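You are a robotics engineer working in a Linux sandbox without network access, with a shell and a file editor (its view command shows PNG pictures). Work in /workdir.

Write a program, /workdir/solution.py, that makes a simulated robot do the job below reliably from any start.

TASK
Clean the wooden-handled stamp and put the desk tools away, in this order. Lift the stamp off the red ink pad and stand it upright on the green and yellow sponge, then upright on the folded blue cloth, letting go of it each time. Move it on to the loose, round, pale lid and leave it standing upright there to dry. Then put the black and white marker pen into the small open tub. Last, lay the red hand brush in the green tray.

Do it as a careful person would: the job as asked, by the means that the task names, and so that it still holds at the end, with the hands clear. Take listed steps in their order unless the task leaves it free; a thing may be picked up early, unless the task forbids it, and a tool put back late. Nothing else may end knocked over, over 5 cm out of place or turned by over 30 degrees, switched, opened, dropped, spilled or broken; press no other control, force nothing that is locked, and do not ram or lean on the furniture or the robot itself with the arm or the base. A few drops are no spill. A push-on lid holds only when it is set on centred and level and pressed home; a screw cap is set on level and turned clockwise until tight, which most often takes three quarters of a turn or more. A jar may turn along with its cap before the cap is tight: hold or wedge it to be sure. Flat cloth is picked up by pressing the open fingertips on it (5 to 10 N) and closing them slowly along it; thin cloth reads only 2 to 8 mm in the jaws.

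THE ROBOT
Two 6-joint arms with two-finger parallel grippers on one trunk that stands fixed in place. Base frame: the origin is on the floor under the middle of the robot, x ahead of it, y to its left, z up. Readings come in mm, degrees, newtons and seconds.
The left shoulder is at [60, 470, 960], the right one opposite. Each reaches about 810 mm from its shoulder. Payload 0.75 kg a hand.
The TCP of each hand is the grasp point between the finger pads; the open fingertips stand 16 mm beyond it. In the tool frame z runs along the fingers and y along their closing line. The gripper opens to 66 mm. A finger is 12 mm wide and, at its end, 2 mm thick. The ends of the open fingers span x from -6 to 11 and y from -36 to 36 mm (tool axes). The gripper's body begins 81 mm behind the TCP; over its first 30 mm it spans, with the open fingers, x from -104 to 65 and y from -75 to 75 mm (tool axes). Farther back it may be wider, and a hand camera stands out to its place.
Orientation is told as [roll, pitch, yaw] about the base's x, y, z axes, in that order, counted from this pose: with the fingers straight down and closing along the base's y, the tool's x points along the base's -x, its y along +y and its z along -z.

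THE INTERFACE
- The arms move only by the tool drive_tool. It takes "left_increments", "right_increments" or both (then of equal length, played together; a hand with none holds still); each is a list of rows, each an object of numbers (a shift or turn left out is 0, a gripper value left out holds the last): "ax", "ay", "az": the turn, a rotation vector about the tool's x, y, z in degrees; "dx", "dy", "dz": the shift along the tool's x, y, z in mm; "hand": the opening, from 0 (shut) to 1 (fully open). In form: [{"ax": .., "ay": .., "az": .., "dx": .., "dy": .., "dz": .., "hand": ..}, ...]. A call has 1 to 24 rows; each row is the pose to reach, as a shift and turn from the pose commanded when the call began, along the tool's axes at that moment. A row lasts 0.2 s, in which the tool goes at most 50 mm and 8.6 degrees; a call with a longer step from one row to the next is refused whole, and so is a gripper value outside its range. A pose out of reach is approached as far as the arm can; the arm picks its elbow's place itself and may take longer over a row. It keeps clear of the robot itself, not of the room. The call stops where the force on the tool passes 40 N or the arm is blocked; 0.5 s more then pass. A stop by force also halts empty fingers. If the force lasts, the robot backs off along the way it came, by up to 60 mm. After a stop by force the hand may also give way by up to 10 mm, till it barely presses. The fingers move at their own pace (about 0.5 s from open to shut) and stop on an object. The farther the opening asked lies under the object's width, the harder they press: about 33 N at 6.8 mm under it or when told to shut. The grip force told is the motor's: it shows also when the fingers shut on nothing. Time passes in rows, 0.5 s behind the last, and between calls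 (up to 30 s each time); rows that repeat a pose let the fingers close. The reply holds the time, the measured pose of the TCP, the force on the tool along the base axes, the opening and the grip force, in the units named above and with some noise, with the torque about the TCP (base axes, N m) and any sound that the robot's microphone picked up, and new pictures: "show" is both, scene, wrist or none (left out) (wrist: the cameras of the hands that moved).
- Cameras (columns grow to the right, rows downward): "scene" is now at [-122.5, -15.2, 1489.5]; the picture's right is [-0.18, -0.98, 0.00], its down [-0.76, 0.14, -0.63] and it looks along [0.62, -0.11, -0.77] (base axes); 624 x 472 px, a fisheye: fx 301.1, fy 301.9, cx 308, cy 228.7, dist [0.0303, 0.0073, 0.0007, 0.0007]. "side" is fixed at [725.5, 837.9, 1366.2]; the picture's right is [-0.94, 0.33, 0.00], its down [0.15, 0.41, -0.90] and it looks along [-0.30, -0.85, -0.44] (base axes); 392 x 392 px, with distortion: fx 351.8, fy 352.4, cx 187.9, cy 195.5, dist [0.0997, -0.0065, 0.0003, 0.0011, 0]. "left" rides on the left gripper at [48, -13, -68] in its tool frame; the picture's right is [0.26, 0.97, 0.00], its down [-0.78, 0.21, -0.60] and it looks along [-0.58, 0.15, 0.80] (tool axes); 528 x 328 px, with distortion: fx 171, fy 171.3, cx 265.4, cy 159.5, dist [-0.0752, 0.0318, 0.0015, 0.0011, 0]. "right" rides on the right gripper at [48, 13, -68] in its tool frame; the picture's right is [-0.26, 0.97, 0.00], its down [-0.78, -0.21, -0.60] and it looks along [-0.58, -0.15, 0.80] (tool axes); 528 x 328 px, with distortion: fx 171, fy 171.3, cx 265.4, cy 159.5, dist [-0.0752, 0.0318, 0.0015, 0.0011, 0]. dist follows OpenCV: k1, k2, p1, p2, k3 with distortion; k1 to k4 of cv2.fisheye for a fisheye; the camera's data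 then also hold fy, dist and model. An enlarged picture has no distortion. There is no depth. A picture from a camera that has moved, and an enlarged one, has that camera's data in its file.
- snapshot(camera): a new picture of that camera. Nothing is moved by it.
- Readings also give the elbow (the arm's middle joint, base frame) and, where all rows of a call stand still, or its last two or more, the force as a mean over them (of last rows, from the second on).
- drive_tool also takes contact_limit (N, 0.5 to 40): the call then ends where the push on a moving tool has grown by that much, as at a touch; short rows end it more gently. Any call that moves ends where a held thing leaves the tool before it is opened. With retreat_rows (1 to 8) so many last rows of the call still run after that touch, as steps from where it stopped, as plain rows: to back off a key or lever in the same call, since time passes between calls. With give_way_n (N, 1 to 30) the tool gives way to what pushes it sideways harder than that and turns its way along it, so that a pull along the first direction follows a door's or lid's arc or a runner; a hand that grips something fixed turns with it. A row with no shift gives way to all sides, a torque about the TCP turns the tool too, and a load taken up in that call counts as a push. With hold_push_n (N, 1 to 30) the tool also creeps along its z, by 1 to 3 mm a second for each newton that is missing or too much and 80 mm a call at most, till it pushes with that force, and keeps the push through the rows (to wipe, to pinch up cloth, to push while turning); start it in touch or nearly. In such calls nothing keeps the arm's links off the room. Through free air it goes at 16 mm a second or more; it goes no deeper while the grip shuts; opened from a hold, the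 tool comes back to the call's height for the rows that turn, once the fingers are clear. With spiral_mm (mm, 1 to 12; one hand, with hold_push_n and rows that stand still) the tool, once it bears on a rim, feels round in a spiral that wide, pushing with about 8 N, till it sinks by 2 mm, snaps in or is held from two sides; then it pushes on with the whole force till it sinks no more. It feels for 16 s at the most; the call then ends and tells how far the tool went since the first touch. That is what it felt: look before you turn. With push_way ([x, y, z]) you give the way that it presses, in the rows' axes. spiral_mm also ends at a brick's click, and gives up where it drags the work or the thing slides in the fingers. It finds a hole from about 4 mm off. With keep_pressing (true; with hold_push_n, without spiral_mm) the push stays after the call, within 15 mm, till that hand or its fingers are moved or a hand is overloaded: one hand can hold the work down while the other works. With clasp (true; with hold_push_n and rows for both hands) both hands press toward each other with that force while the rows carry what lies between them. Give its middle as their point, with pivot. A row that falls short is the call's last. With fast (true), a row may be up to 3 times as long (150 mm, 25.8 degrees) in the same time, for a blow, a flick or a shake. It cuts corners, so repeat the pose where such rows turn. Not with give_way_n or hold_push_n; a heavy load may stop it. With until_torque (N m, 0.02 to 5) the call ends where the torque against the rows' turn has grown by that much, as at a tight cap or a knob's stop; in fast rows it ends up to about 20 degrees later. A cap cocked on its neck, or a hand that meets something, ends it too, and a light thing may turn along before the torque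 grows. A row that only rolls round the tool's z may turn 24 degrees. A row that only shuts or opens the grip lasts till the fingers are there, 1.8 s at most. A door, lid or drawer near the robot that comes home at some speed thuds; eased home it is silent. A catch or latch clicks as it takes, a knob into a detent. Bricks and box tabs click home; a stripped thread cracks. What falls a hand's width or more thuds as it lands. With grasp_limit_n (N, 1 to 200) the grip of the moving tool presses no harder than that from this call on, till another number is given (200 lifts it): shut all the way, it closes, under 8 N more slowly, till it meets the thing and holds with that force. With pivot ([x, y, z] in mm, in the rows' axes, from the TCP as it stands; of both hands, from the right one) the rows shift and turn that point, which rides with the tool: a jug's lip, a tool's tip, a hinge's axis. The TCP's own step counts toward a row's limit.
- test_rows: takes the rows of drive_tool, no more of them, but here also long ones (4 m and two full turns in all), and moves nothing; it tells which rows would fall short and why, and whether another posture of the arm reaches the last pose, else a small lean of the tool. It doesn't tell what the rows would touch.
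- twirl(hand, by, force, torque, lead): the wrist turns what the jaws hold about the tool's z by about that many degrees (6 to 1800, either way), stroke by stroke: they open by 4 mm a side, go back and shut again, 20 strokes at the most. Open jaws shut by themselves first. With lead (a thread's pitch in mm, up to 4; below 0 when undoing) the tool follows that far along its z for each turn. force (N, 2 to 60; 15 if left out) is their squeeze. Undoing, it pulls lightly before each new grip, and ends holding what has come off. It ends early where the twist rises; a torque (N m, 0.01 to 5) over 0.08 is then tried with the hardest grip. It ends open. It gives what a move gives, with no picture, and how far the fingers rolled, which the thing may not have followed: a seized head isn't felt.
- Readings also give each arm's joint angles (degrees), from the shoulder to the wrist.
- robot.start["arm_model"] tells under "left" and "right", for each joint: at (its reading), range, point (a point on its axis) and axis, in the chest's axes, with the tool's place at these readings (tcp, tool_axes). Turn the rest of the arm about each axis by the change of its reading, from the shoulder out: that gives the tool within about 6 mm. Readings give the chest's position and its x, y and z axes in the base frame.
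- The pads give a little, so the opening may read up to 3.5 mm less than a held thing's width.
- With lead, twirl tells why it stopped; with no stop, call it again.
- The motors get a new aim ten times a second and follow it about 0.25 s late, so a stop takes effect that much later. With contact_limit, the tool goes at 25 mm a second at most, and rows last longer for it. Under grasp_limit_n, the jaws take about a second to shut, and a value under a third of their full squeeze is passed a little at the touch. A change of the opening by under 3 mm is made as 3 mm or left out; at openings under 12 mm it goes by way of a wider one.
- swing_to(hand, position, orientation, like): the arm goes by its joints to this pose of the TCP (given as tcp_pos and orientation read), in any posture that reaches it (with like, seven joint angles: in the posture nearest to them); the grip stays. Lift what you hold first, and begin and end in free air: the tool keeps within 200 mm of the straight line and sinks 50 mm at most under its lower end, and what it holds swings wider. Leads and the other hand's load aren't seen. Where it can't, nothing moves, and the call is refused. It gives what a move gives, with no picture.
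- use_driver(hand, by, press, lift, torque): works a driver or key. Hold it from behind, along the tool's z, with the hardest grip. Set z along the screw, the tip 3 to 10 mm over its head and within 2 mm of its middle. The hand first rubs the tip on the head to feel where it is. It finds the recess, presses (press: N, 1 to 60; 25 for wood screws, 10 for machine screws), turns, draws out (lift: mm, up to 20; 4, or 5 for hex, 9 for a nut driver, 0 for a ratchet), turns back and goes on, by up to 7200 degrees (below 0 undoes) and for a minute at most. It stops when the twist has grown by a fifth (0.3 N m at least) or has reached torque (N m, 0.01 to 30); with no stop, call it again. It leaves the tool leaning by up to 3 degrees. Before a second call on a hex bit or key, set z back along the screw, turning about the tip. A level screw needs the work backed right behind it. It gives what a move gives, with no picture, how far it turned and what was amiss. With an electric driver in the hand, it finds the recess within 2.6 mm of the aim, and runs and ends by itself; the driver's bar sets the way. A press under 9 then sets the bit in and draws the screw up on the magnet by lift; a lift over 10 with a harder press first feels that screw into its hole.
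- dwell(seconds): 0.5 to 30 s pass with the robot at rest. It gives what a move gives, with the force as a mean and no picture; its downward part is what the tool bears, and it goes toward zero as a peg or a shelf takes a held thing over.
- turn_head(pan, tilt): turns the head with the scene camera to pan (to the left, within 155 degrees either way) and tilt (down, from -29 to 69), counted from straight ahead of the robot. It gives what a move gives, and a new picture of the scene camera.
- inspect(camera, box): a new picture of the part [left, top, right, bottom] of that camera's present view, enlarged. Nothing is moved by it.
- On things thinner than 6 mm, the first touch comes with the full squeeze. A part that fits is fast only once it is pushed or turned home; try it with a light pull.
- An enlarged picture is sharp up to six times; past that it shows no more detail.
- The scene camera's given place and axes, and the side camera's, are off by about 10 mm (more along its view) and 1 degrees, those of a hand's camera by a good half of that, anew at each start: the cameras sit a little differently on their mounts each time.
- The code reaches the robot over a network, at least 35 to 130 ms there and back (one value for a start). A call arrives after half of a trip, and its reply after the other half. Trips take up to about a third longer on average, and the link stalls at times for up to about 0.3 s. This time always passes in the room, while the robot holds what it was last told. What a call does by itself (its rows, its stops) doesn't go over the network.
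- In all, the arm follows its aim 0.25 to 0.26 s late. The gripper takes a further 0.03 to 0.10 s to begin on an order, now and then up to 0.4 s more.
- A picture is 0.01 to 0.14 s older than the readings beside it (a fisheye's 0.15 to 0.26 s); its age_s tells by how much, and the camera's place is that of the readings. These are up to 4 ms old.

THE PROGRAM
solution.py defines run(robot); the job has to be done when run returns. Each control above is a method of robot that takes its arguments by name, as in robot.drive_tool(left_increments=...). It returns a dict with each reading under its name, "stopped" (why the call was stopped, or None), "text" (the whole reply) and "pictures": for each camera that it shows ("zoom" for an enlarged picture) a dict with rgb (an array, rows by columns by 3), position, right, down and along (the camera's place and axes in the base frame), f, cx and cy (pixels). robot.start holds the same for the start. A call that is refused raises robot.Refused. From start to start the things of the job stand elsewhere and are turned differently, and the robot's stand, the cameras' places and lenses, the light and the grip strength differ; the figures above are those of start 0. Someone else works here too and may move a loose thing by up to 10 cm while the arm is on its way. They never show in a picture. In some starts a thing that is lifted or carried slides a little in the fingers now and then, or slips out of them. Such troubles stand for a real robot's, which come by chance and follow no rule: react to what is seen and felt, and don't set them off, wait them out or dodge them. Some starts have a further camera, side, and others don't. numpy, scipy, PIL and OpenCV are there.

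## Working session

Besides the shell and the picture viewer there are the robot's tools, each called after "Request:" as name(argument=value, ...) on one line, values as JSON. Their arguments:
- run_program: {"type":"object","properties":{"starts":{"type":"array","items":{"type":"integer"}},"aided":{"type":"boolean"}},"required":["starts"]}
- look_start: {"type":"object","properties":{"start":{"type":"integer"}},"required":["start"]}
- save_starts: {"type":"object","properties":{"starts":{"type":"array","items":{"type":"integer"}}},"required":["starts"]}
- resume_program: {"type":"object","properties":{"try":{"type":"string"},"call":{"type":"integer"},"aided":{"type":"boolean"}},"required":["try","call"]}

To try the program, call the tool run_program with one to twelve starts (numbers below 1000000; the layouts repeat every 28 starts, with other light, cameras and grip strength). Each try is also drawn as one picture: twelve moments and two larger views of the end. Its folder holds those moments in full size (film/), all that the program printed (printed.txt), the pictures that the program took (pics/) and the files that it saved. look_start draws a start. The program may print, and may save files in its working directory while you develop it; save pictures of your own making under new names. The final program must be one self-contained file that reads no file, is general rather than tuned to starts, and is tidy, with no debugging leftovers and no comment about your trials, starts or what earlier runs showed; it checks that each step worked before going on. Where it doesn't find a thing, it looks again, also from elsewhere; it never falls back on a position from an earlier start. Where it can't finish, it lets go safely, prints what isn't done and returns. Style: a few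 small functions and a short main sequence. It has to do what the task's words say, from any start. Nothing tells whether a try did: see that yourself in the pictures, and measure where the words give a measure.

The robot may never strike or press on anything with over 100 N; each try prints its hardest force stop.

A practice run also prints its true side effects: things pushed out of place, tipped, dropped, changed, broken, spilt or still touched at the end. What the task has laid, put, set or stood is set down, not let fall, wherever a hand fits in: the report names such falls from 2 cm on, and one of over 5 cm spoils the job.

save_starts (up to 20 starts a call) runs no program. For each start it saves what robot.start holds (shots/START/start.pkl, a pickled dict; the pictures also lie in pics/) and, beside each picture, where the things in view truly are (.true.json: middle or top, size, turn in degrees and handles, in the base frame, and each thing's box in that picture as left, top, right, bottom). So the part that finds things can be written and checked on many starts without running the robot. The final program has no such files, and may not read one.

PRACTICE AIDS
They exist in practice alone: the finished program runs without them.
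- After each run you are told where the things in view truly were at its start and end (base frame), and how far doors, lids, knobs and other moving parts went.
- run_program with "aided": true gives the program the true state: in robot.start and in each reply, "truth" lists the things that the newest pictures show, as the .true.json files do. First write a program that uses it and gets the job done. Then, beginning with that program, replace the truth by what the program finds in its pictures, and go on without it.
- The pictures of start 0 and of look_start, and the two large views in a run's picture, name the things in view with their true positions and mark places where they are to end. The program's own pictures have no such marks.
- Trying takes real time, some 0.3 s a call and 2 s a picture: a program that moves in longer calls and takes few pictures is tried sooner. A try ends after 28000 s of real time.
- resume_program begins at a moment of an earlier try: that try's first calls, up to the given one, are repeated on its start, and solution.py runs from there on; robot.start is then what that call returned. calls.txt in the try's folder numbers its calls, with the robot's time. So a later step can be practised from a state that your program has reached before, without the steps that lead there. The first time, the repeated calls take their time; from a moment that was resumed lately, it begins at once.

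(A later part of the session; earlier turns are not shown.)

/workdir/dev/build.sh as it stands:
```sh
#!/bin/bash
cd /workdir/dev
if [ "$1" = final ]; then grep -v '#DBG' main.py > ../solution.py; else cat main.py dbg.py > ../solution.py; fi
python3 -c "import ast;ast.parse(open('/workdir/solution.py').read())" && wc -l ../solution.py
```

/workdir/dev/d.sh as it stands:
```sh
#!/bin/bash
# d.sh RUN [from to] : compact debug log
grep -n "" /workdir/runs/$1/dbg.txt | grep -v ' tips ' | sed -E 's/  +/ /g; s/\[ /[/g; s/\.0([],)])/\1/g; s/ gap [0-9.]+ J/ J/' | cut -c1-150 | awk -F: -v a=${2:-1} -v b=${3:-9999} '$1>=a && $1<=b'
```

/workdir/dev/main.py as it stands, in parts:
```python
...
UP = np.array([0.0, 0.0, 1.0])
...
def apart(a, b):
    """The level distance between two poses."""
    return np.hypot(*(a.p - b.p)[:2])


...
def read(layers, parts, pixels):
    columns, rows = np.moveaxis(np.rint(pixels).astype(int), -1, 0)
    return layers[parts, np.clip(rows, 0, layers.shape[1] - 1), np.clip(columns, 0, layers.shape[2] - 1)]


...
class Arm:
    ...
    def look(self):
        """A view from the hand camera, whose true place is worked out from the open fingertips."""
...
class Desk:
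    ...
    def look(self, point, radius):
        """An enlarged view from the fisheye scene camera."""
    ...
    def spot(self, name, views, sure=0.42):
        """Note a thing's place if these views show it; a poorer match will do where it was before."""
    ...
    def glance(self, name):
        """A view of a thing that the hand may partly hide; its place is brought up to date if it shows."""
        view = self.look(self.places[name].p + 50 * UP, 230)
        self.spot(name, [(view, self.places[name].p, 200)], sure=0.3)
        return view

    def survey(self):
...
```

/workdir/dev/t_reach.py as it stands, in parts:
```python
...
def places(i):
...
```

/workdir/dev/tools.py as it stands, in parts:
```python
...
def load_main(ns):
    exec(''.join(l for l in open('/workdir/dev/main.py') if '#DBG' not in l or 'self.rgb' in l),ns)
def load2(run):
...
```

```bash
cd /workdir; dev/d.sh 038_start222 1 55; cat dev/dbg.py
```

```text
3: m#4 park<park_arms l t=5 [310 539 1154] e [4. 2.6 -5.7] [-1 1 0] F [12 2 6] J [-16 -16 88 1 108 -1]
4: m#5 park<park_arms r t=10 [13 -729 1150] e [-2.4 -8.2 -10. ] [2 -1 0] F [0 -13 7] J [-101 -14 88 0 108 -1]
5: fit#6 core 0.96 ([543, 387, 860], 4) None
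6: fit#6 stamp 0.80 ([284, 203, 874], 91) ([274, 193, 913], -90, 0)
7: fit#7 pen 0.79 ([261, -55, 860], 161) ([250, -65, 869], 161, 0)
8: fit#7 brush 0.88 ([274, -313, 860], 91) ([267, -320, 899], -89, 0)
9: fit#6 sponge 0.98 ([460, 274, 860], 134) ([451, 262, 876], None, None)
10: fit#6 cloth 0.98 ([522, 66, 860], 82) ([517, 55, 870], -99, 0)
11: fit#7 tub 0.90 ([467, -109, 860], -1) ([456, -122, 894], 72, 0)
12: fit#6 lid 0.98 ([301, 44, 860], 1) ([290, 33, 865], -90, 0)
13: fit#8 tray 0.71 ([457, -375, 860], 75) ([446, -392, 880], -105, 0)
14: fit#9 tub 0.90 ([466, -109, 860], 1) ([456, -122, 894], 72, 0)
15: fit#10 pen 0.81 ([261, -55, 860], 161) ([250, -65, 869], 161, 0)
16: options [(175, 'l', 0), (91, 'l', 1), (14, 'r', 0), (13, 'r', 1)]
17:== pen tub right
18: options [(14, 'r', 0), (13, 'r', 1)]
19: m#12 go<approach r t=29 [309 -67 1066] e [5.1 2.7 -14.3] [-2 1 -1] F [-11 -19 -11] J [58 26 51 0 104 -102]
20: m#13 go<approach r t=31 [307 -66 992] e [2.6 3.7 -13. ] [-2 1 0] F [12 20 5] J [59 25 68 0 89 -103]
22: fit#14 hand:pen 0.57 ([254, -52, 850], 158) [-6.8 2.7 -9.9] ([250, -65, 869], 161, 0)
23: m#15 go<approach r t=33 [213 -38 923] e [-1.7 -1.3 2.2] [0 0 0] F [8 18 1] J [71 23 85 0 72 -88]
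25: fit#16 hand:pen 0.43 ([256, -59, 856], 158) [1.2 -6.3 6. ] ([250, -65, 869], 161, 0)
26: fit#16 hand:search:pen 1.03 ([256, -59, 856], 158) [1.2 -6.3 6. ] ([250, -65, 869], 161, 0)
27: grip 38 gap 38.1
28: m#18 go<pick r t=36 [261 -59 914] e [-1.5 2.4 7.7] [1 -1 0] F [4 10 3] J [64 23 87 0 69 -94]
29: m#19 go<pick r t=37 [262 -61 910] e [-0.3 1.2 4.2] [1 0 0] F [-4 -6 -1] J [64 23 87 0 69 -94]
30: m#20 go<pick r t=38 [262 -61 908] e [-0.7 0.5 2.3] [1 0 0] F [0 2 6] J [64 23 87 0 69 -94]
31: m#21 pick<transfer r t=40 [262 -62 877] e [0. 0. 0.] [0 0 0] F [1 4 6] J [64 26 90 0 64 -94]
32: m#22 pick<transfer r t=44 [262 -62 876] e [0. 0. 0.] [0 0 0] F [-5 -7 10] J [64 26 90 0 64 -94]
33: m#23 pick<transfer r t=44 [262 -62 876] e [-0.1 -0.1 -3. ] [0 0 0] F [-5 -9 4] J [64 26 90 0 64 -94]
34: grip 0 gap 15.8
35: truth grasped pen ([250, -66, 869], 160, 0)
36: m#25 rise<pick r t=47 [261 -63 1006] e [-0.1 -0.4 -19.4] [-2 1 0] F [-1 -1 -10] J [64 21 72 0 90 -94]
37: m#26 rise<pick r t=48 [262 -62 1026] e [0.2 0.5 1. ] [0 0 0] F [-2 -2 -8] J [64 21 68 0 94 -94]
38: truth lifted pen ([249, -66, 1020], 162, 3)
39: m#27 rise<line_up r t=50 [252 -79 1092] e [-0.2 1.2 -1. ] [0 0 0] F [-1 -2 -10] J [64 18 59 0 105 -94]
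40: m#28 go<line_up r t=54 [468 -92 1111] e [-3. -5.6 18. ] [2 -1 0] F [4 1 5] J [32 8 91 59 36 -71]
41: m#29 go<line_up r t=55 [474 -88 1077] e [2.5 -1.5 3.9] [0 0 0] F [3 0 6] J [33 11 93 62 34 -75]
42: fit#30 tub 0.90 ([466, -109, 860], 1) ([456, -122, 894], 72, 0)
43: fit#30 held:pen 0.64 ([527, -62, 1060], 70) [49.6 28.3 28.5] [-2. -1. 0.] ([484, -77, 1090], 71, 61)
44: reconciled [59.6 27.7 21.9]
45: m#31 go<line_up r t=57 [412 -112 1057] e [2.2 3. -14.3] [-1 1 0] F [12 10 0] J [35 1 110 71 30 -84]
46: m#32 go<line_up r t=58 [408 -114 1051] e [-2.1 1.1 0.2] [0 0 0] F [14 8 0] J [34 1 113 78 30 -92]
47: fit#33 tub 0.88 ([466, -109, 860], 0) ([456, -122, 894], 72, 0)
48: fit#33 held:pen 0.86 ([443, -84, 1050], 63) [-27.4 2.6 22.8] [0. 3. -1.] ([419, -102, 1066], 71, 62)
49: reconciled [1.3 -0.6 0.5]
50: truth hover pen ([419, -102, 1066], 71, 62)
51: m#34 go<put r t=60 [413 -116 992] e [1.3 -0.1 15.1] [1 -2 0] F [1 3 6] J [34 7 120 106 30 -124]
52: m#35 go<put r t=63 [410 -114 956] e [-1.3 2. 1.2] [1 1 0] F [1 2 5] J [34 11 121 112 32 -130]
53: truth down pen ([429, -97, 970], 67, 41)
54: dz 1.2
55: fit#36 tub 0.45 ([260, 38, 860], -3) ([458, -133, 905], 72, 25)


# ---- development wrapper
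import pickle, traceback
_f = open('dbg.txt', 'w'); LOG = []; FITS = []; TRUTH = {}
NAMES = {'stamp':'rubber stamp','sponge':'sponge','cloth':'folded cleaning cloth','lid':'lid','tub':'small bowl cover tub','pen':'marker pen','brush':'hand brush','tray':'display tray'}
np.set_printoptions(suppress=True, precision=1)
def log(*a): _f.write(' '.join(map(str, a)) + '\n'); _f.flush()
def log_move(arm, goal):
    import sys
    f = sys._getframe(2); names = []
    while f and len(names) < 2 and f.f_code.co_name != '_run': names.append(f'{f.f_code.co_name}'); f = f.f_back
    r = arm.reading; h = arm.side; p = arm.pose
    log(f"   m#{len(LOG)-1}", '<'.join(names), h[0], 't=%.0f' % r['time'], np.round(p.p).astype(int), 'e', np.round(p.p - goal.p, 1), np.round(Rotation.from_matrix(p.R @ goal.R.T).as_rotvec(degrees=True)).astype(int), 'F', np.round(r[h+'_ft_force']).astype(int), 'gap', arm.gap, 'J', np.round(r[h+'_joint angles']).astype(int)[[0,1,3,4,5,6]])
def true_of(name):
    t = TRUTH.get(NAMES.get(name.split(':')[-1]))
    return None if t is None else (t.get('centre', t.get('top')), t.get('yaw'), t.get('tilt'))
def log_truth(name, tag):
    if TRUTH: log('   truth', tag, name, true_of(name))
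def log_fit(name, view, shape, score, pose, *more):
    FITS.append((name, view.id, view.eye, [(c, np.array(q)) for c, q in shape.parts], score, None if pose is None else tuple(pose)))
    log(f'   fit#{view.id}', name, '%.2f' % score, None if pose is None else (np.round(pose.p).astype(int).tolist(), round(bearing(pose.R[:, 0]))), *more, true_of(name) if TRUTH and name != 'tips' else '')
class Recorder:
    def __init__(s, r): s.r = r; s.start = r.start; s.Refused = r.Refused; LOG.append(('start', r.start, {}))
    def __getattr__(s, n):
        def call(**kw):
            rep = getattr(s.r, n)(**kw)
            for t in rep.get('truth', []) or []:
                k = 'small bowl cover tub' if t['name'] == 'tub' else t['name']
                if 'centre' in t or k not in TRUTH or 'centre' not in TRUTH[k]: TRUTH[k] = t
            for p in (rep.get('pictures') or {}).values(): p['id'] = len(LOG)
            LOG.append((n, rep, kw)); return rep
        return call
_run = run; _print = print
def print(*a): _print(*a); log('PRINT', *a)
def run(robot):
    try: _run(Recorder(robot))
    except Exception: log(traceback.format_exc()); raise
    finally: pickle.dump((LOG, FITS), open('log.pkl', 'wb'))
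```

```bash
cd /workdir; cp dev/main.py dev/main_v9.py; python3 - <<'E'
p='dev/main.py'; s=open(p).read()
old='''        view = self.look(self.places[name].p + 50 * UP, 230)
        self.spot(name, [(view, self.places[name].p, 200)], sure=0.3)
        return view
'''
new='''        before = self.places[name]
        view = self.look(before.p + 50 * UP, 230)
        self.spot(name, [(view, before.p, 200)], sure=0.3)
        jump = apart(self.places[name], before)
        room = min((apart(self.places[name], pose) for other, pose in self.places.items() if other != name), default=np.inf)
        if jump > 125 or jump > 20 and room < 60:  # that is something else which looks alike
            self.places[name] = before
        return view
'''
assert old in s
open(p,'w').write(s.replace(old,new))
E
dev/build.sh final; python3 -m pyflakes solution.py 2>&1 | head; grep -n "log(\|log_\|DBG" solution.py; grep -c "" solution.py
```

```text
816 ../solution.py
python3.13: No module named pyflakes
146:    log = np.log(cv2.GaussianBlur(rgb.astype(np.float32), (0, 0), 0.9) + 4)
816
```

Request:
run_program(starts=[300,301,302,303,304,305,306,307,308,309])

```text
start 300: the program ran to its end; ended at 235 s after 183 calls; force stops 0; side effects: none; picture: runs/039_start300/film.png
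truly, at the start (base frame, mm): rubber stamp middle [274.0, 116.0, 913.0], turned -90.0 degrees; sponge middle [488.0, 209.0, 876.0]; folded cleaning cloth middle [528.0, -17.0, 870.0], turned 104.0 degrees; lid middle [290.0, -44.0, 865.0], turned -90.0 degrees; marker pen middle [259.0, -182.0, 869.0], turned 12.0 degrees; tub top [470.0, -192.0, 864.0], turned 84.0 degrees; hand brush middle [248.0, -516.0, 899.0], turned 85.0 degrees; display tray top [425.0, -492.0, 864.0], turned -83.0 degrees; kitchen scale middle [555.0, 491.0, 869.0], turned 0.0 degrees; delivery note middle [420.0, 316.0, 860.0], turned -90.0 degrees; display tray middle [425.0, -492.0, 880.0], turned -83.0 degrees; empty label core middle [530.0, 296.0, 891.0], turned -90.0 degrees; small bowl cover tub middle [470.0, -192.0, 894.0], turned 84.0 degrees; kitchen scale tare button middle [610.0, 405.0, 879.0], slid to -0.0 (shut 0.0, open 2.0); print key middle [693.0, 362.0, 901.0], slid to -0.0 (shut 0.0, open 4.0); clear key middle [693.0, 304.0, 901.0], slid to -0.0 (shut 0.0, open 4.0)
truly, at the end (base frame, mm): rubber stamp middle [291.0, -46.0, 908.0], turned -63.0 degrees; sponge middle [488.0, 209.0, 876.0]; folded cleaning cloth middle [528.0, -18.0, 870.0], turned 104.0 degrees; lid middle [291.0, -45.0, 865.0], turned -90.0 degrees; marker pen middle [480.0, -175.0, 919.0], turned 48.0 degrees; tub top [474.0, -191.0, 864.0], turned 84.0 degrees; hand brush middle [425.0, -505.0, 903.0], turned 94.0 degrees; display tray top [425.0, -492.0, 864.0], turned -83.0 degrees; kitchen scale middle [555.0, 491.0, 869.0], turned 0.0 degrees; delivery note middle [420.0, 316.0, 860.0], turned -90.0 degrees; empty label core middle [530.0, 296.0, 891.0], turned -90.0 degrees; kitchen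 scale tare button middle [610.0, 405.0, 879.0], slid to -0.0 (shut 0.0, open 2.0)
truly, parts that move: kitchen scale tare button slides from 0 (shut) to 2 (open) mm: -0 at the start, -0 to -0 on the way, -0 at the end; print key slides from 0 (shut) to 4 (open) mm: -0 at the start, -0 to -0 on the way, -0 at the end; clear key slides from 0 (shut) to 4 (open) mm: -0 at the start, -0 to -0 on the way, -0 at the end; top bench drawer slides from 0 (shut) to 400 (open) mm: 0 at the start, 0 to 0 on the way, 0 at the end; front carton flap turns from 0 (shut) to 150 (open) degrees: 128 at the start, 128 to 128 on the way, 128 at the end; station power switch turns from -12 (shut) to 12 (open) degrees: 12 at the start, 12 to 12 on the way, 12 at the end; right carton flap turns from 0 (shut) to 150 (open) degrees: 112 at the start, 112 to 112 on the way, 112 at the end; left carton flap turns from 0 (shut) to 150 (open) degrees: 108 at the start, 108 to 108 on the way, 108 at the end
The stamp is on the sponge.
The stamp is on the cloth.
The stamp is on the lid.
The pen is in the tub.
The brush is in the tray.
Done.

start 301: the program ran to its end; ended at 291 s after 209 calls; force stops 0; side effects: none; picture: runs/039_start301/film.png
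truly, at the start (base frame, mm): rubber stamp middle [274.0, 67.0, 913.0], turned -90.0 degrees; sponge middle [528.0, 109.0, 876.0]; folded cleaning cloth middle [547.0, -76.0, 870.0], turned -86.0 degrees; lid middle [290.0, -93.0, 865.0], turned -90.0 degrees; marker pen middle [291.0, -234.0, 869.0], turned -18.0 degrees; tub top [417.0, -237.0, 864.0], turned -98.0 degrees; hand brush middle [244.0, -495.0, 899.0], turned -93.0 degrees; display tray top [445.0, -587.0, 864.0], turned -106.0 degrees; kitchen scale middle [555.0, 442.0, 869.0], turned 0.0 degrees; small bowl cover tub middle [417.0, -237.0, 894.0], turned -98.0 degrees; display tray middle [445.0, -587.0, 880.0], turned -106.0 degrees; delivery note middle [420.0, 267.0, 860.0], turned -90.0 degrees; empty label core middle [530.0, 247.0, 891.0], turned -90.0 degrees; print key middle [693.0, 312.0, 901.0], slid to -0.0 (shut 0.0, open 4.0); clear key middle [693.0, 254.0, 901.0], slid to -0.0 (shut 0.0, open 4.0); label printer lid middle [804.0, 414.0, 974.0], turned to -0.0 degrees (shut 0.0, open 95.0)
truly, at the end (base frame, mm): rubber stamp middle [292.0, -94.0, 908.0], turned -61.0 degrees; sponge middle [529.0, 109.0, 876.0]; folded cleaning cloth middle [548.0, -78.0, 870.0], turned -85.0 degrees; lid middle [291.0, -92.0, 865.0], turned -90.0 degrees; marker pen middle [429.0, -219.0, 917.0], turned 54.0 degrees; tub top [419.0, -233.0, 864.0], turned -98.0 degrees; hand brush middle [452.0, -575.0, 903.0], turned -105.0 degrees; display tray top [445.0, -587.0, 864.0], turned -106.0 degrees; kitchen scale middle [555.0, 442.0, 869.0], turned 0.0 degrees; delivery note middle [420.0, 267.0, 860.0], turned -90.0 degrees
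truly, parts that move: print key slides from 0 (shut) to 4 (open) mm: -0 at the start, -0 to -0 on the way, -0 at the end; clear key slides from 0 (shut) to 4 (open) mm: -0 at the start, -0 to -0 on the way, -0 at the end; label printer lid turns from 0 (shut) to 95 (open) degrees: -0 at the start, -0 to -0 on the way, -0 at the end; kitchen scale tare button slides from 0 (shut) to 2 (open) mm: -0 at the start, -0 to -0 on the way, -0 at the end; top bench drawer slides from 0 (shut) to 400 (open) mm: 0 at the start, 0 to 0 on the way, 0 at the end; front carton flap turns from 0 (shut) to 150 (open) degrees: 128 at the start, 128 to 128 on the way, 128 at the end; left carton flap turns from 0 (shut) to 150 (open) degrees: 108 at the start, 108 to 108 on the way, 108 at the end; station power switch turns from -12 (shut) to 12 (open) degrees: 12 at the start, 12 to 12 on the way, 12 at the end
The stamp is on the sponge.
The stamp is on the cloth.
The stamp is on the lid.
pen to tub: the pen is not in the hand
The pen is in the tub.
The brush is in the tray.
Done.

start 302: the program ran to its end; ended at 247 s after 193 calls; force stops 0; side effects: none; picture: runs/039_start302/film.png
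truly, at the start (base frame, mm): rubber stamp middle [274.0, 71.0, 913.0], turned -90.0 degrees; sponge middle [519.0, 164.0, 876.0]; folded cleaning cloth middle [568.0, -60.0, 870.0], turned -96.0 degrees; lid middle [290.0, -89.0, 865.0], turned -90.0 degrees; marker pen middle [252.0, -326.0, 869.0], turned 112.0 degrees; tub top [445.0, -254.0, 864.0], turned 84.0 degrees; hand brush middle [315.0, -644.0, 899.0], turned 89.0 degrees; display tray top [450.0, -489.0, 864.0], turned -90.0 degrees; small bowl cover tub middle [445.0, -254.0, 894.0], turned 84.0 degrees; delivery note middle [420.0, 271.0, 860.0], turned -90.0 degrees; display tray middle [450.0, -489.0, 880.0], turned -90.0 degrees; kitchen scale middle [555.0, 446.0, 869.0], turned 0.0 degrees; empty label core middle [530.0, 251.0, 891.0], turned -90.0 degrees; kitchen scale tare button middle [610.0, 360.0, 879.0], slid to -0.0 (shut 0.0, open 2.0)
truly, at the end (base frame, mm): rubber stamp middle [284.0, -85.0, 908.0], turned -56.0 degrees; sponge middle [518.0, 163.0, 876.0]; folded cleaning cloth middle [567.0, -60.0, 870.0], turned -96.0 degrees; lid middle [293.0, -90.0, 865.0], turned -90.0 degrees; marker pen middle [455.0, -237.0, 918.0], turned 62.0 degrees; tub top [445.0, -251.0, 864.0], turned 84.0 degrees; hand brush middle [458.0, -509.0, 903.0], turned 93.0 degrees; display tray top [450.0, -489.0, 864.0], turned -90.0 degrees; kitchen scale middle [555.0, 446.0, 869.0], turned 0.0 degrees; delivery note middle [420.0, 271.0, 860.0], turned -90.0 degrees
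truly, parts that move: kitchen scale tare button slides from 0 (shut) to 2 (open) mm: -0 at the start, -0 to -0 on the way, -0 at the end; top bench drawer slides from 0 (shut) to 400 (open) mm: 0 at the start, 0 to 0 on the way, 0 at the end; front carton flap turns from 0 (shut) to 150 (open) degrees: 128 at the start, 128 to 128 on the way, 128 at the end; clear key slides from 0 (shut) to 4 (open) mm: -0 at the start, -0 to -0 on the way, -0 at the end; print key slides from 0 (shut) to 4 (open) mm: -0 at the start, -0 to -0 on the way, -0 at the end; station power switch turns from -12 (shut) to 12 (open) degrees: 12 at the start, 12 to 12 on the way, 12 at the end; left carton flap turns from 0 (shut) to 150 (open) degrees: 108 at the start, 108 to 108 on the way, 108 at the end; right carton flap turns from 0 (shut) to 150 (open) degrees: 112 at the start, 112 to 112 on the way, 112 at the end
The stamp is on the sponge.
The stamp is on the cloth.
The stamp is on the lid.
The pen is in the tub.
The brush is in the tray.
Done.

start 303: the program ran to its end; ended at 229 s after 165 calls; force stops 0; side effects: none; picture: runs/039_start303/film.png
truly, at the start (base frame, mm): rubber stamp middle [274.0, 88.0, 913.0], turned -90.0 degrees; sponge middle [471.0, 89.0, 876.0]; folded cleaning cloth middle [572.0, -104.0, 870.0], turned 42.0 degrees; lid middle [290.0, -72.0, 865.0], turned -90.0 degrees; marker pen middle [267.0, -226.0, 869.0], turned -18.0 degrees; tub top [470.0, -294.0, 864.0], turned -156.0 degrees; hand brush middle [309.0, -431.0, 899.0], turned -84.0 degrees; display tray top [471.0, -561.0, 864.0], turned -100.0 degrees; small bowl cover tub middle [470.0, -294.0, 894.0], turned -156.0 degrees; kitchen scale middle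 [555.0, 463.0, 869.0], turned 0.0 degrees; delivery note middle [420.0, 288.0, 860.0], turned -90.0 degrees; empty label core middle [530.0, 268.0, 891.0], turned -90.0 degrees; kitchen scale tare button middle [610.0, 377.0, 879.0], slid to -0.0 (shut 0.0, open 2.0); display tray middle [471.0, -561.0, 880.0], turned -100.0 degrees; print key middle [693.0, 312.0, 901.0], slid to -0.0 (shut 0.0, open 4.0); clear key middle [693.0, 254.0, 901.0], slid to -0.0 (shut 0.0, open 4.0)
truly, at the end (base frame, mm): rubber stamp middle [288.0, -71.0, 908.0], turned -65.0 degrees; sponge middle [470.0, 88.0, 876.0]; folded cleaning cloth middle [573.0, -103.0, 870.0], turned 41.0 degrees; lid middle [291.0, -70.0, 865.0], turned -90.0 degrees; marker pen middle [485.0, -281.0, 918.0], turned -134.0 degrees; tub top [472.0, -292.0, 864.0], turned -156.0 degrees; hand brush middle [478.0, -552.0, 903.0], turned -103.0 degrees; display tray top [471.0, -561.0, 864.0], turned -100.0 degrees; kitchen scale middle [555.0, 463.0, 869.0], turned 0.0 degrees; delivery note middle [420.0, 288.0, 860.0], turned -90.0 degrees; empty label core middle [530.0, 268.0, 891.0], turned -90.0 degrees; kitchen scale tare button middle [610.0, 377.0, 879.0], slid to -0.0 (shut 0.0, open 2.0)
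truly, parts that move: kitchen scale tare button slides from 0 (shut) to 2 (open) mm: -0 at the start, -0 to -0 on the way, -0 at the end; print key slides from 0 (shut) to 4 (open) mm: -0 at the start, -0 to -0 on the way, -0 at the end; clear key slides from 0 (shut) to 4 (open) mm: -0 at the start, -0 to -0 on the way, -0 at the end; top bench drawer slides from 0 (shut) to 400 (open) mm: 0 at the start, 0 to 0 on the way, 0 at the end; front carton flap turns from 0 (shut) to 150 (open) degrees: 128 at the start, 128 to 128 on the way, 128 at the end; left carton flap turns from 0 (shut) to 150 (open) degrees: 108 at the start, 108 to 108 on the way, 108 at the end; right carton flap turns from 0 (shut) to 150 (open) degrees: 112 at the start, 112 to 112 on the way, 112 at the end; back carton flap turns from 0 (shut) to 150 (open) degrees: 102 at the start, 102 to 102 on the way, 102 at the end
The stamp is on the sponge.
The stamp is on the cloth.
The stamp is on the lid.
The pen is in the tub.
The brush is in the tray.
Done.

start 304: the program ran to its end; ended at 280 s after 212 calls; force stops 0; side effects: none; picture: runs/039_start304/film.png
truly, at the start (base frame, mm): rubber stamp middle [274.0, 28.0, 913.0], turned -90.0 degrees; sponge middle [559.0, 115.0, 876.0]; folded cleaning cloth middle [545.0, -70.0, 870.0], turned -175.0 degrees; lid middle [290.0, -132.0, 865.0], turned -90.0 degrees; marker pen middle [250.0, -314.0, 869.0], turned -86.0 degrees; tub top [518.0, -287.0, 864.0], turned -1.0 degrees; hand brush middle [300.0, -546.0, 899.0], turned 87.0 degrees; display tray top [504.0, -529.0, 864.0], turned 96.0 degrees; small bowl cover tub middle [518.0, -287.0, 894.0], turned -1.0 degrees; kitchen scale middle [555.0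, 403.0, 869.0], turned 0.0 degrees; delivery note middle [420.0, 228.0, 860.0], turned -90.0 degrees; empty label core middle [530.0, 208.0, 891.0], turned -90.0 degrees; display tray middle [504.0, -529.0, 880.0], turned 96.0 degrees; kitchen scale tare button middle [610.0, 317.0, 879.0], slid to -0.0 (shut 0.0, open 2.0)
truly, at the end (base frame, mm): rubber stamp middle [298.0, -127.0, 908.0], turned -65.0 degrees; sponge middle [559.0, 116.0, 876.0]; folded cleaning cloth middle [544.0, -70.0, 870.0], turned -175.0 degrees; lid middle [290.0, -132.0, 865.0], turned -90.0 degrees; marker pen middle [529.0, -273.0, 918.0], turned -124.0 degrees; tub top [520.0, -287.0, 864.0], turned -1.0 degrees; hand brush middle [523.0, -554.0, 903.0], turned 97.0 degrees; display tray top [504.0, -529.0, 864.0], turned 96.0 degrees; kitchen scale middle [555.0, 403.0, 869.0], turned 0.0 degrees
truly, parts that move: kitchen scale tare button slides from 0 (shut) to 2 (open) mm: -0 at the start, -0 to -0 on the way, -0 at the end; top bench drawer slides from 0 (shut) to 400 (open) mm: 0 at the start, 0 to 0 on the way, 0 at the end; front carton flap turns from 0 (shut) to 150 (open) degrees: 128 at the start, 128 to 128 on the way, 128 at the end; left carton flap turns from 0 (shut) to 150 (open) degrees: 108 at the start, 108 to 108 on the way, 108 at the end; clear key slides from 0 (shut) to 4 (open) mm: -0 at the start, -0 to -0 on the way, -0 at the end; print key slides from 0 (shut) to 4 (open) mm: -0 at the start, -0 to -0 on the way, -0 at the end; right carton flap turns from 0 (shut) to 150 (open) degrees: 112 at the start, 112 to 112 on the way, 112 at the end; right cupboard door turns from 0 (shut) to 105 (open) degrees: 0 at the start, 0 to 0 on the way, 0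 at the end
The stamp is on the sponge.
The stamp is on the cloth.
The stamp is on the lid.
pen to tub: the pen is not in the hand
The pen is in the tub.
The brush is in the tray.
Done.

start 305: the program ran to its end; ended at 252 s after 182 calls; force stops 0; side effects: none; picture: runs/039_start305/film.png
truly, at the start (base frame, mm): rubber stamp middle [274.0, 99.0, 913.0], turned -90.0 degrees; sponge middle [520.0, 173.0, 876.0]; folded cleaning cloth middle [506.0, -34.0, 870.0], turned -10.0 degrees; lid middle [290.0, -61.0, 865.0], turned -90.0 degrees; marker pen middle [285.0, -137.0, 869.0], turned 176.0 degrees; tub top [400.0, -221.0, 864.0], turned -90.0 degrees; hand brush middle [285.0, -492.0, 899.0], turned -105.0 degrees; display tray top [482.0, -452.0, 864.0], turned -98.0 degrees; small bowl cover tub middle [400.0, -221.0, 894.0], turned -90.0 degrees; kitchen scale middle [555.0, 474.0, 869.0], turned 0.0 degrees; display tray middle [482.0, -452.0, 880.0], turned -98.0 degrees; delivery note middle [420.0, 299.0, 860.0], turned -90.0 degrees; empty label core middle [530.0, 279.0, 891.0], turned -90.0 degrees; kitchen scale tare button middle [610.0, 388.0, 879.0], slid to -0.0 (shut 0.0, open 2.0); print key middle [693.0, 312.0, 901.0], slid to -0.0 (shut 0.0, open 4.0); clear key middle [693.0, 254.0, 901.0], slid to -0.0 (shut 0.0, open 4.0)
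truly, at the end (base frame, mm): rubber stamp middle [290.0, -60.0, 908.0], turned -69.0 degrees; sponge middle [520.0, 175.0, 876.0]; folded cleaning cloth middle [506.0, -35.0, 870.0], turned -10.0 degrees; lid middle [291.0, -61.0, 865.0], turned -90.0 degrees; marker pen middle [410.0, -205.0, 918.0], turned 62.0 degrees; tub top [401.0, -219.0, 864.0], turned -90.0 degrees; hand brush middle [489.0, -443.0, 903.0], turned -99.0 degrees; display tray top [482.0, -452.0, 864.0], turned -98.0 degrees; kitchen scale middle [555.0, 474.0, 869.0], turned 0.0 degrees; delivery note middle [420.0, 299.0, 860.0], turned -90.0 degrees; empty label core middle [530.0, 279.0, 891.0], turned -90.0 degrees; kitchen scale tare button middle [610.0, 388.0, 879.0], slid to -0.0 (shut 0.0, open 2.0)
truly, parts that move: kitchen scale tare button slides from 0 (shut) to 2 (open) mm: -0 at the start, -0 to -0 on the way, -0 at the end; print key slides from 0 (shut) to 4 (open) mm: -0 at the start, -0 to -0 on the way, -0 at the end; clear key slides from 0 (shut) to 4 (open) mm: -0 at the start, -0 to -0 on the way, -0 at the end; top bench drawer slides from 0 (shut) to 400 (open) mm: 0 at the start, 0 to 0 on the way, 0 at the end; front carton flap turns from 0 (shut) to 150 (open) degrees: 128 at the start, 128 to 128 on the way, 128 at the end; station power switch turns from -12 (shut) to 12 (open) degrees: 12 at the start, 12 to 12 on the way, 12 at the end; left carton flap turns from 0 (shut) to 150 (open) degrees: 108 at the start, 108 to 108 on the way, 108 at the end; right carton flap turns from 0 (shut) to 150 (open) degrees: 112 at the start, 112 to 112 on the way, 112 at the end
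The stamp is on the sponge.
The stamp is on the cloth.
The stamp is on the lid.
The pen is in the tub.
The brush is in the tray.
Done.

start 306: the program ran to its end; ended at 253 s after 194 calls; force stops 0; side effects: none; picture: runs/039_start306/film.png
truly, at the start (base frame, mm): rubber stamp middle [274.0, 193.0, 913.0], turned -90.0 degrees; sponge middle [451.0, 262.0, 876.0]; folded cleaning cloth middle [517.0, 55.0, 870.0], turned -99.0 degrees; lid middle [290.0, 33.0, 865.0], turned -90.0 degrees; marker pen middle [250.0, -65.0, 869.0], turned 161.0 degrees; tub top [456.0, -122.0, 864.0], turned 72.0 degrees; hand brush middle [267.0, -320.0, 899.0], turned -89.0 degrees; display tray top [446.0, -392.0, 864.0], turned -105.0 degrees; ink pad middle [310.0, 193.0, 868.0], turned -90.0 degrees; small bowl cover tub middle [456.0, -122.0, 894.0], turned 72.0 degrees; display tray middle [446.0, -392.0, 880.0], turned -105.0 degrees; delivery note middle [420.0, 393.0, 860.0], turned -90.0 degrees; front carton flap middle [694.0, 55.0, 1007.0], turned to 128.0 degrees (shut 0.0, open 150.0); empty label core middle [530.0, 373.0, 891.0], turned -90.0 degrees
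truly, at the end (base frame, mm): rubber stamp middle [295.0, 28.0, 908.0], turned -99.0 degrees; sponge middle [451.0, 263.0, 876.0]; folded cleaning cloth middle [516.0, 57.0, 870.0], turned -99.0 degrees; lid middle [290.0, 33.0, 865.0], turned -90.0 degrees; marker pen middle [463.0, -104.0, 918.0], turned 72.0 degrees; tub top [458.0, -119.0, 864.0], turned 72.0 degrees; hand brush middle [459.0, -382.0, 903.0], turned -103.0 degrees; display tray top [446.0, -392.0, 864.0], turned -105.0 degrees; delivery note middle [420.0, 393.0, 860.0], turned -90.0 degrees; kitchen scale middle [555.0, 568.0, 869.0], turned 0.0 degrees; empty label core middle [530.0, 373.0, 891.0], turned -90.0 degrees
truly, parts that move: front carton flap turns from 0 (shut) to 150 (open) degrees: 128 at the start, 128 to 128 on the way, 128 at the end; kitchen scale tare button slides from 0 (shut) to 2 (open) mm: -0 at the start, -0 to -0 on the way, -0 at the end; top bench drawer slides from 0 (shut) to 400 (open) mm: 0 at the start, 0 to 0 on the way, 0 at the end; clear key slides from 0 (shut) to 4 (open) mm: -0 at the start, -0 to -0 on the way, -0 at the end; print key slides from 0 (shut) to 4 (open) mm: -0 at the start, -0 to -0 on the way, -0 at the end; station power switch turns from -12 (shut) to 12 (open) degrees: 12 at the start, 12 to 12 on the way, 12 at the end; left carton flap turns from 0 (shut) to 150 (open) degrees: 108 at the start, 108 to 108 on the way, 108 at the end; right carton flap turns from 0 (shut) to 150 (open) degrees: 112 at the start, 112 to 112 on the way, 112 at the end
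The stamp is on the sponge.
The stamp is on the cloth.
The stamp is on the lid.
The pen is in the tub.
The brush is in the tray.
Done.

start 307: the program ran to its end; ended at 263 s after 211 calls; force stops 0; side effects: none; picture: runs/039_start307/film.png
truly, at the start (base frame, mm): rubber stamp middle [274.0, 179.0, 913.0], turned -90.0 degrees; sponge middle [571.0, 244.0, 876.0]; folded cleaning cloth middle [583.0, 16.0, 870.0], turned 82.0 degrees; lid middle [290.0, 19.0, 865.0], turned -90.0 degrees; marker pen middle [267.0, -108.0, 869.0], turned -72.0 degrees; tub top [373.0, -138.0, 864.0], turned 120.0 degrees; hand brush middle [236.0, -414.0, 899.0], turned 102.0 degrees; display tray top [462.0, -445.0, 864.0], turned 74.0 degrees; small bowl cover tub middle [373.0, -138.0, 894.0], turned 120.0 degrees; ink pad middle [310.0, 179.0, 868.0], turned -90.0 degrees; display tray middle [462.0, -445.0, 880.0], turned 74.0 degrees; delivery note middle [420.0, 379.0, 860.0], turned -90.0 degrees; front carton flap middle [694.0, 105.0, 1007.0], turned to 128.0 degrees (shut 0.0, open 150.0); empty label core middle [530.0, 359.0, 891.0], turned -90.0 degrees
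truly, at the end (base frame, mm): rubber stamp middle [293.0, 19.0, 908.0], turned -98.0 degrees; sponge middle [569.0, 243.0, 876.0]; folded cleaning cloth middle [582.0, 16.0, 870.0], turned 82.0 degrees; lid middle [290.0, 18.0, 865.0], turned -90.0 degrees; marker pen middle [377.0, -115.0, 917.0], turned -109.0 degrees; tub top [376.0, -134.0, 864.0], turned 120.0 degrees; hand brush middle [465.0, -460.0, 903.0], turned 71.0 degrees; display tray top [462.0, -445.0, 864.0], turned 74.0 degrees; delivery note middle [420.0, 379.0, 860.0], turned -90.0 degrees; kitchen scale middle [555.0, 554.0, 869.0], turned 0.0 degrees; empty label core middle [530.0, 359.0, 891.0], turned -90.0 degrees
truly, parts that move: front carton flap turns from 0 (shut) to 150 (open) degrees: 128 at the start, 128 to 128 on the way, 128 at the end; kitchen scale tare button slides from 0 (shut) to 2 (open) mm: -0 at the start, -0 to -0 on the way, -0 at the end; top bench drawer slides from 0 (shut) to 400 (open) mm: 0 at the start, 0 to 0 on the way, 0 at the end; left carton flap turns from 0 (shut) to 150 (open) degrees: 108 at the start, 108 to 108 on the way, 108 at the end; clear key slides from 0 (shut) to 4 (open) mm: -0 at the start, -0 to -0 on the way, -0 at the end; station power switch turns from -12 (shut) to 12 (open) degrees: 12 at the start, 12 to 12 on the way, 12 at the end; print key slides from 0 (shut) to 4 (open) mm: -0 at the start, -0 to -0 on the way, -0 at the end; right carton flap turns from 0 (shut) to 150 (open) degrees: 112 at the start, 112 to 112 on the way, 112 at the end
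The stamp is on the sponge.
The stamp is on the cloth.
The stamp is on the lid.
The pen is in the tub.
The brush is in the tray.
Done.

start 308: the program ran to its end; ended at 255 s after 210 calls; force stops 0; side effects: none; picture: runs/039_start308/film.png
truly, at the start (base frame, mm): rubber stamp middle [424.0, 299.0, 913.0], turned -90.0 degrees; sponge middle [625.0, 342.0, 876.0]; folded cleaning cloth middle [732.0, 168.0, 870.0], turned -83.0 degrees; lid middle [440.0, 139.0, 865.0], turned -90.0 degrees; marker pen middle [421.0, 17.0, 869.0], turned -161.0 degrees; tub top [557.0, 36.0, 864.0], turned -102.0 degrees; hand brush middle [459.0, -280.0, 899.0], turned -99.0 degrees; display tray top [639.0, -253.0, 864.0], turned -94.0 degrees; ink pad middle [460.0, 299.0, 868.0], turned -90.0 degrees; small bowl cover tub middle [557.0, 36.0, 894.0], turned -102.0 degrees
truly, at the end (base frame, mm): rubber stamp middle [441.0, 133.0, 908.0], turned -108.0 degrees; sponge middle [625.0, 343.0, 876.0]; folded cleaning cloth middle [733.0, 169.0, 870.0], turned -83.0 degrees; lid middle [440.0, 140.0, 865.0], turned -90.0 degrees; marker pen middle [566.0, 20.0, 918.0], turned -68.0 degrees; tub top [558.0, 35.0, 864.0], turned -102.0 degrees; hand brush middle [619.0, -242.0, 903.0], turned -93.0 degrees; display tray top [639.0, -253.0, 864.0], turned -94.0 degrees; delivery note middle [570.0, 499.0, 860.0], turned -90.0 degrees; ink pad middle [457.0, 294.0, 868.0], turned -89.0 degrees
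truly, parts that move: top bench drawer slides from 0 (shut) to 400 (open) mm: 0 at the start, 0 to 0 on the way, 0 at the end; front carton flap turns from 0 (shut) to 150 (open) degrees: 128 at the start, 128 to 128 on the way, 128 at the end; kitchen scale tare button slides from 0 (shut) to 2 (open) mm: -0 at the start, -0 to -0 on the way, -0 at the end; clear key slides from 0 (shut) to 4 (open) mm: -0 at the start, -0 to -0 on the way, -0 at the end; left carton flap turns from 0 (shut) to 150 (open) degrees: 108 at the start, 108 to 108 on the way, 108 at the end; right carton flap turns from 0 (shut) to 150 (open) degrees: 112 at the start, 112 to 112 on the way, 112 at the end; back carton flap turns from 0 (shut) to 150 (open) degrees: 102 at the start, 102 to 102 on the way, 102 at the end; right cupboard door turns from 0 (shut) to 105 (open) degrees: 0 at the start, 0 to 0 on the way, 0 at the end
The stamp is on the sponge.
The stamp is on the cloth.
stamp to lid: the arm did not get to its goal
The stamp is on the lid.
The pen is in the tub.
The brush is in the tray.
Done.

start 309: the program ran to its end; ended at 256 s after 188 calls; force stops 0; side effects: none; picture: runs/039_start309/film.png
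truly, at the start (base frame, mm): rubber stamp middle [274.0, 118.0, 913.0], turned -90.0 degrees; sponge middle [552.0, 193.0, 876.0]; folded cleaning cloth middle [460.0, -12.0, 870.0], turned 0.0 degrees; lid middle [290.0, -42.0, 865.0], turned -90.0 degrees; marker pen middle [242.0, -170.0, 869.0], turned 127.0 degrees; tub top [381.0, -198.0, 864.0], turned -67.0 degrees; hand brush middle [279.0, -454.0, 899.0], turned 82.0 degrees; display tray top [458.0, -469.0, 864.0], turned 103.0 degrees; small bowl cover tub middle [381.0, -198.0, 894.0], turned -67.0 degrees; kitchen scale middle [555.0, 493.0, 869.0], turned 0.0 degrees; delivery note middle [420.0, 318.0, 860.0], turned -90.0 degrees; empty label core middle [530.0, 298.0, 891.0], turned -90.0 degrees; display tray middle [458.0, -469.0, 880.0], turned 103.0 degrees; print key middle [693.0, 412.0, 901.0], slid to -0.0 (shut 0.0, open 4.0); clear key middle [693.0, 354.0, 901.0], slid to -0.0 (shut 0.0, open 4.0); top bench drawer middle [431.0, 352.0, 728.0], slid to 0.0 (shut 0.0, open 400.0)
truly, at the end (base frame, mm): rubber stamp middle [300.0, -41.0, 908.0], turned -67.0 degrees; sponge middle [551.0, 194.0, 876.0]; folded cleaning cloth middle [459.0, -13.0, 870.0], turned 0.0 degrees; lid middle [289.0, -43.0, 865.0], turned -90.0 degrees; marker pen middle [388.0, -181.0, 918.0], turned 70.0 degrees; tub top [382.0, -196.0, 864.0], turned -67.0 degrees; hand brush middle [467.0, -487.0, 903.0], turned 103.0 degrees; display tray top [458.0, -469.0, 864.0], turned 103.0 degrees; kitchen scale middle [555.0, 493.0, 869.0], turned 0.0 degrees; delivery note middle [420.0, 318.0, 860.0], turned -90.0 degrees; empty label core middle [530.0, 298.0, 891.0], turned -90.0 degrees
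truly, parts that move: print key slides from 0 (shut) to 4 (open) mm: -0 at the start, -0 to -0 on the way, -0 at the end; clear key slides from 0 (shut) to 4 (open) mm: -0 at the start, -0 to -0 on the way, -0 at the end; top bench drawer slides from 0 (shut) to 400 (open) mm: 0 at the start, 0 to 0 on the way, 0 at the end; kitchen scale tare button slides from 0 (shut) to 2 (open) mm: -0 at the start, -0 to -0 on the way, -0 at the end; front carton flap turns from 0 (shut) to 150 (open) degrees: 128 at the start, 128 to 128 on the way, 128 at the end; left carton flap turns from 0 (shut) to 150 (open) degrees: 108 at the start, 108 to 108 on the way, 108 at the end; station power switch turns from -12 (shut) to 12 (open) degrees: 12 at the start, 12 to 12 on the way, 12 at the end; right carton flap turns from 0 (shut) to 150 (open) degrees: 112 at the start, 112 to 112 on the way, 112 at the end
The stamp is on the sponge.
The stamp is on the cloth.
The stamp is on the lid.
The pen is in the tub.
The brush is in the tray.
Done.
```

```bash
cd /workdir/runs/039_start308; ls; ls pics | head -100 | tr '\n' ' '; echo; cut -c1-130 calls.txt | sed -n 1,130p
```

```text
calls.txt
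film
film.png
pics
printed.txt
solution.py
000_left.json 000_left.png 000_right.json 000_right.png 000_scene.json 000_scene.png 000_side.json 000_side.png 001_zoom.json 001_zoom.png 002_zoom.json 002_zoom.png 003_scene.json 003_scene.png 008_zoom.json 008_zoom.png 009_zoom.json 009_zoom.png 010_zoom.json 010_zoom.png 011_zoom.json 011_zoom.png 013_zoom.json 013_zoom.png 016_zoom.json 016_zoom.png 020_zoom.json 020_zoom.png 035_zoom.json 035_zoom.png 042_zoom.json 042_zoom.png 047_zoom.json 047_zoom.png 053_zoom.json 053_zoom.png 054_zoom.json 054_zoom.png 055_zoom.json 055_zoom.png 056_zoom.json 056_zoom.png 060_zoom.json 060_zoom.png 063_zoom.json 063_zoom.png 079_zoom.json 079_zoom.png 085_zoom.json 085_zoom.png 090_zoom.json 090_zoom.png 096_zoom.json 096_zoom.png 097_zoom.json 097_zoom.png 098_zoom.json 098_zoom.png 099_zoom.json 099_zoom.png 107_zoom.json 107_zoom.png 108_zoom.json 108_zoom.png 109_zoom.json 109_zoom.png 110_zoom.json 110_zoom.png 111_zoom.json 111_zoom.png 112_zoom.json 112_zoom.png 116_zoom.json 116_zoom.png 120_zoom.json 120_zoom.png 133_zoom.json 133_zoom.png 140_zoom.json 140_zoom.png 145_zoom.json 145_zoom.png 151_zoom.json 151_zoom.png 152_zoom.json 152_zoom.png 153_zoom.json 153_zoom.png 154_zoom.json 154_zoom.png 157_zoom.json 157_zoom.png 160_zoom.json 160_zoom.png 175_zoom.json 175_zoom.png 181_zoom.json 181_zoom.png 185_zoom.json 185_zoom.png 
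1 0.0 s inspect
2 0.1 s inspect
3 1.3 s turn_head
4 4.0 s drive_tool
5 9.4 s drive_tool
6 11.0 s drive_tool
7 11.0 s inspect
8 11.1 s inspect
9 11.2 s inspect
10 18.5 s inspect
11 18.7 s inspect
12 21.4 s drive_tool
13 22.8 s drive_tool
14 22.8 s inspect
15 24.6 s drive_tool
16 25.5 s drive_tool
17 25.6 s inspect
18 26.6 s drive_tool
19 27.6 s drive_tool
20 28.5 s drive_tool
21 29.5 s drive_tool
22 30.5 s drive_tool
23 31.4 s drive_tool
24 32.4 s drive_tool
25 33.8 s drive_tool
26 35.1 s drive_tool
27 37.3 s drive_tool
28 38.5 s drive_tool
29 39.4 s drive_tool
30 39.5 s inspect
31 40.5 s drive_tool
32 41.5 s drive_tool
33 42.5 s drive_tool
34 43.6 s drive_tool
35 44.6 s drive_tool
36 44.6 s inspect
37 45.9 s drive_tool
38 48.9 s drive_tool
39 51.8 s drive_tool
40 51.9 s inspect
41 54.0 s drive_tool
42 55.3 s drive_tool
43 56.3 s drive_tool
44 57.6 s drive_tool
45 57.7 s inspect
46 57.8 s inspect
47 58.1 s inspect
48 58.2 s inspect
49 60.0 s drive_tool
50 61.2 s drive_tool
51 61.2 s inspect
52 63.1 s drive_tool
53 64.1 s drive_tool
54 64.2 s inspect
55 65.6 s drive_tool
56 66.6 s drive_tool
57 67.8 s drive_tool
58 68.9 s drive_tool
59 69.9 s drive_tool
60 70.8 s drive_tool
61 72.2 s drive_tool
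62 73.5 s drive_tool
63 74.5 s drive_tool
64 76.7 s drive_tool
65 78.0 s drive_tool
66 79.0 s drive_tool
67 79.0 s inspect
68 80.1 s drive_tool
69 81.3 s drive_tool
70 82.4 s drive_tool
71 83.6 s drive_tool
72 83.6 s inspect
73 85.1 s drive_tool
74 88.1 s drive_tool
75 91.0 s drive_tool
76 91.1 s inspect
77 92.8 s drive_tool
78 94.2 s drive_tool
79 95.3 s drive_tool
80 96.9 s drive_tool
81 97.0 s inspect
82 97.1 s inspect
83 97.6 s inspect
84 97.7 s inspect
85 100.4 s drive_tool
86 101.2 s drive_tool
87 102.0 s drive_tool
88 102.7 s drive_tool
89 107.3 s drive_tool
90 107.3 s inspect
91 107.5 s inspect
92 107.5 s inspect
93 107.6 s inspect
94 108.8 s inspect
95 108.9 s inspect
96 114.1 s drive_tool
97 115.5 s drive_tool
98 115.5 s inspect
99 117.4 s drive_tool
100 118.4 s drive_tool
101 119.4 s drive_tool
102 119.4 s inspect
103 121.0 s drive_tool
104 122.1 s drive_tool
105 123.0 s drive_tool
106 124.0 s drive_tool
107 125.2 s drive_tool
108 126.5 s drive_tool
109 127.9 s drive_tool
110 130.7 s drive_tool
111 131.8 s drive_tool
112 132.8 s drive_tool
113 132.8 s inspect
114 133.9 s drive_tool
115 134.8 s drive_tool
116 135.8 s drive_tool
117 136.8 s drive_tool
118 137.7 s drive_tool
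119 137.8 s inspect
120 139.2 s drive_tool
121 142.2 s drive_tool
122 145.2 s drive_tool
123 145.2 s inspect
124 147.3 s drive_tool
125 148.7 s drive_tool
126 149.6 s drive_tool
127 151.2 s drive_tool
128 151.2 s inspect
129 151.3 s inspect
130 151.5 s inspect
```

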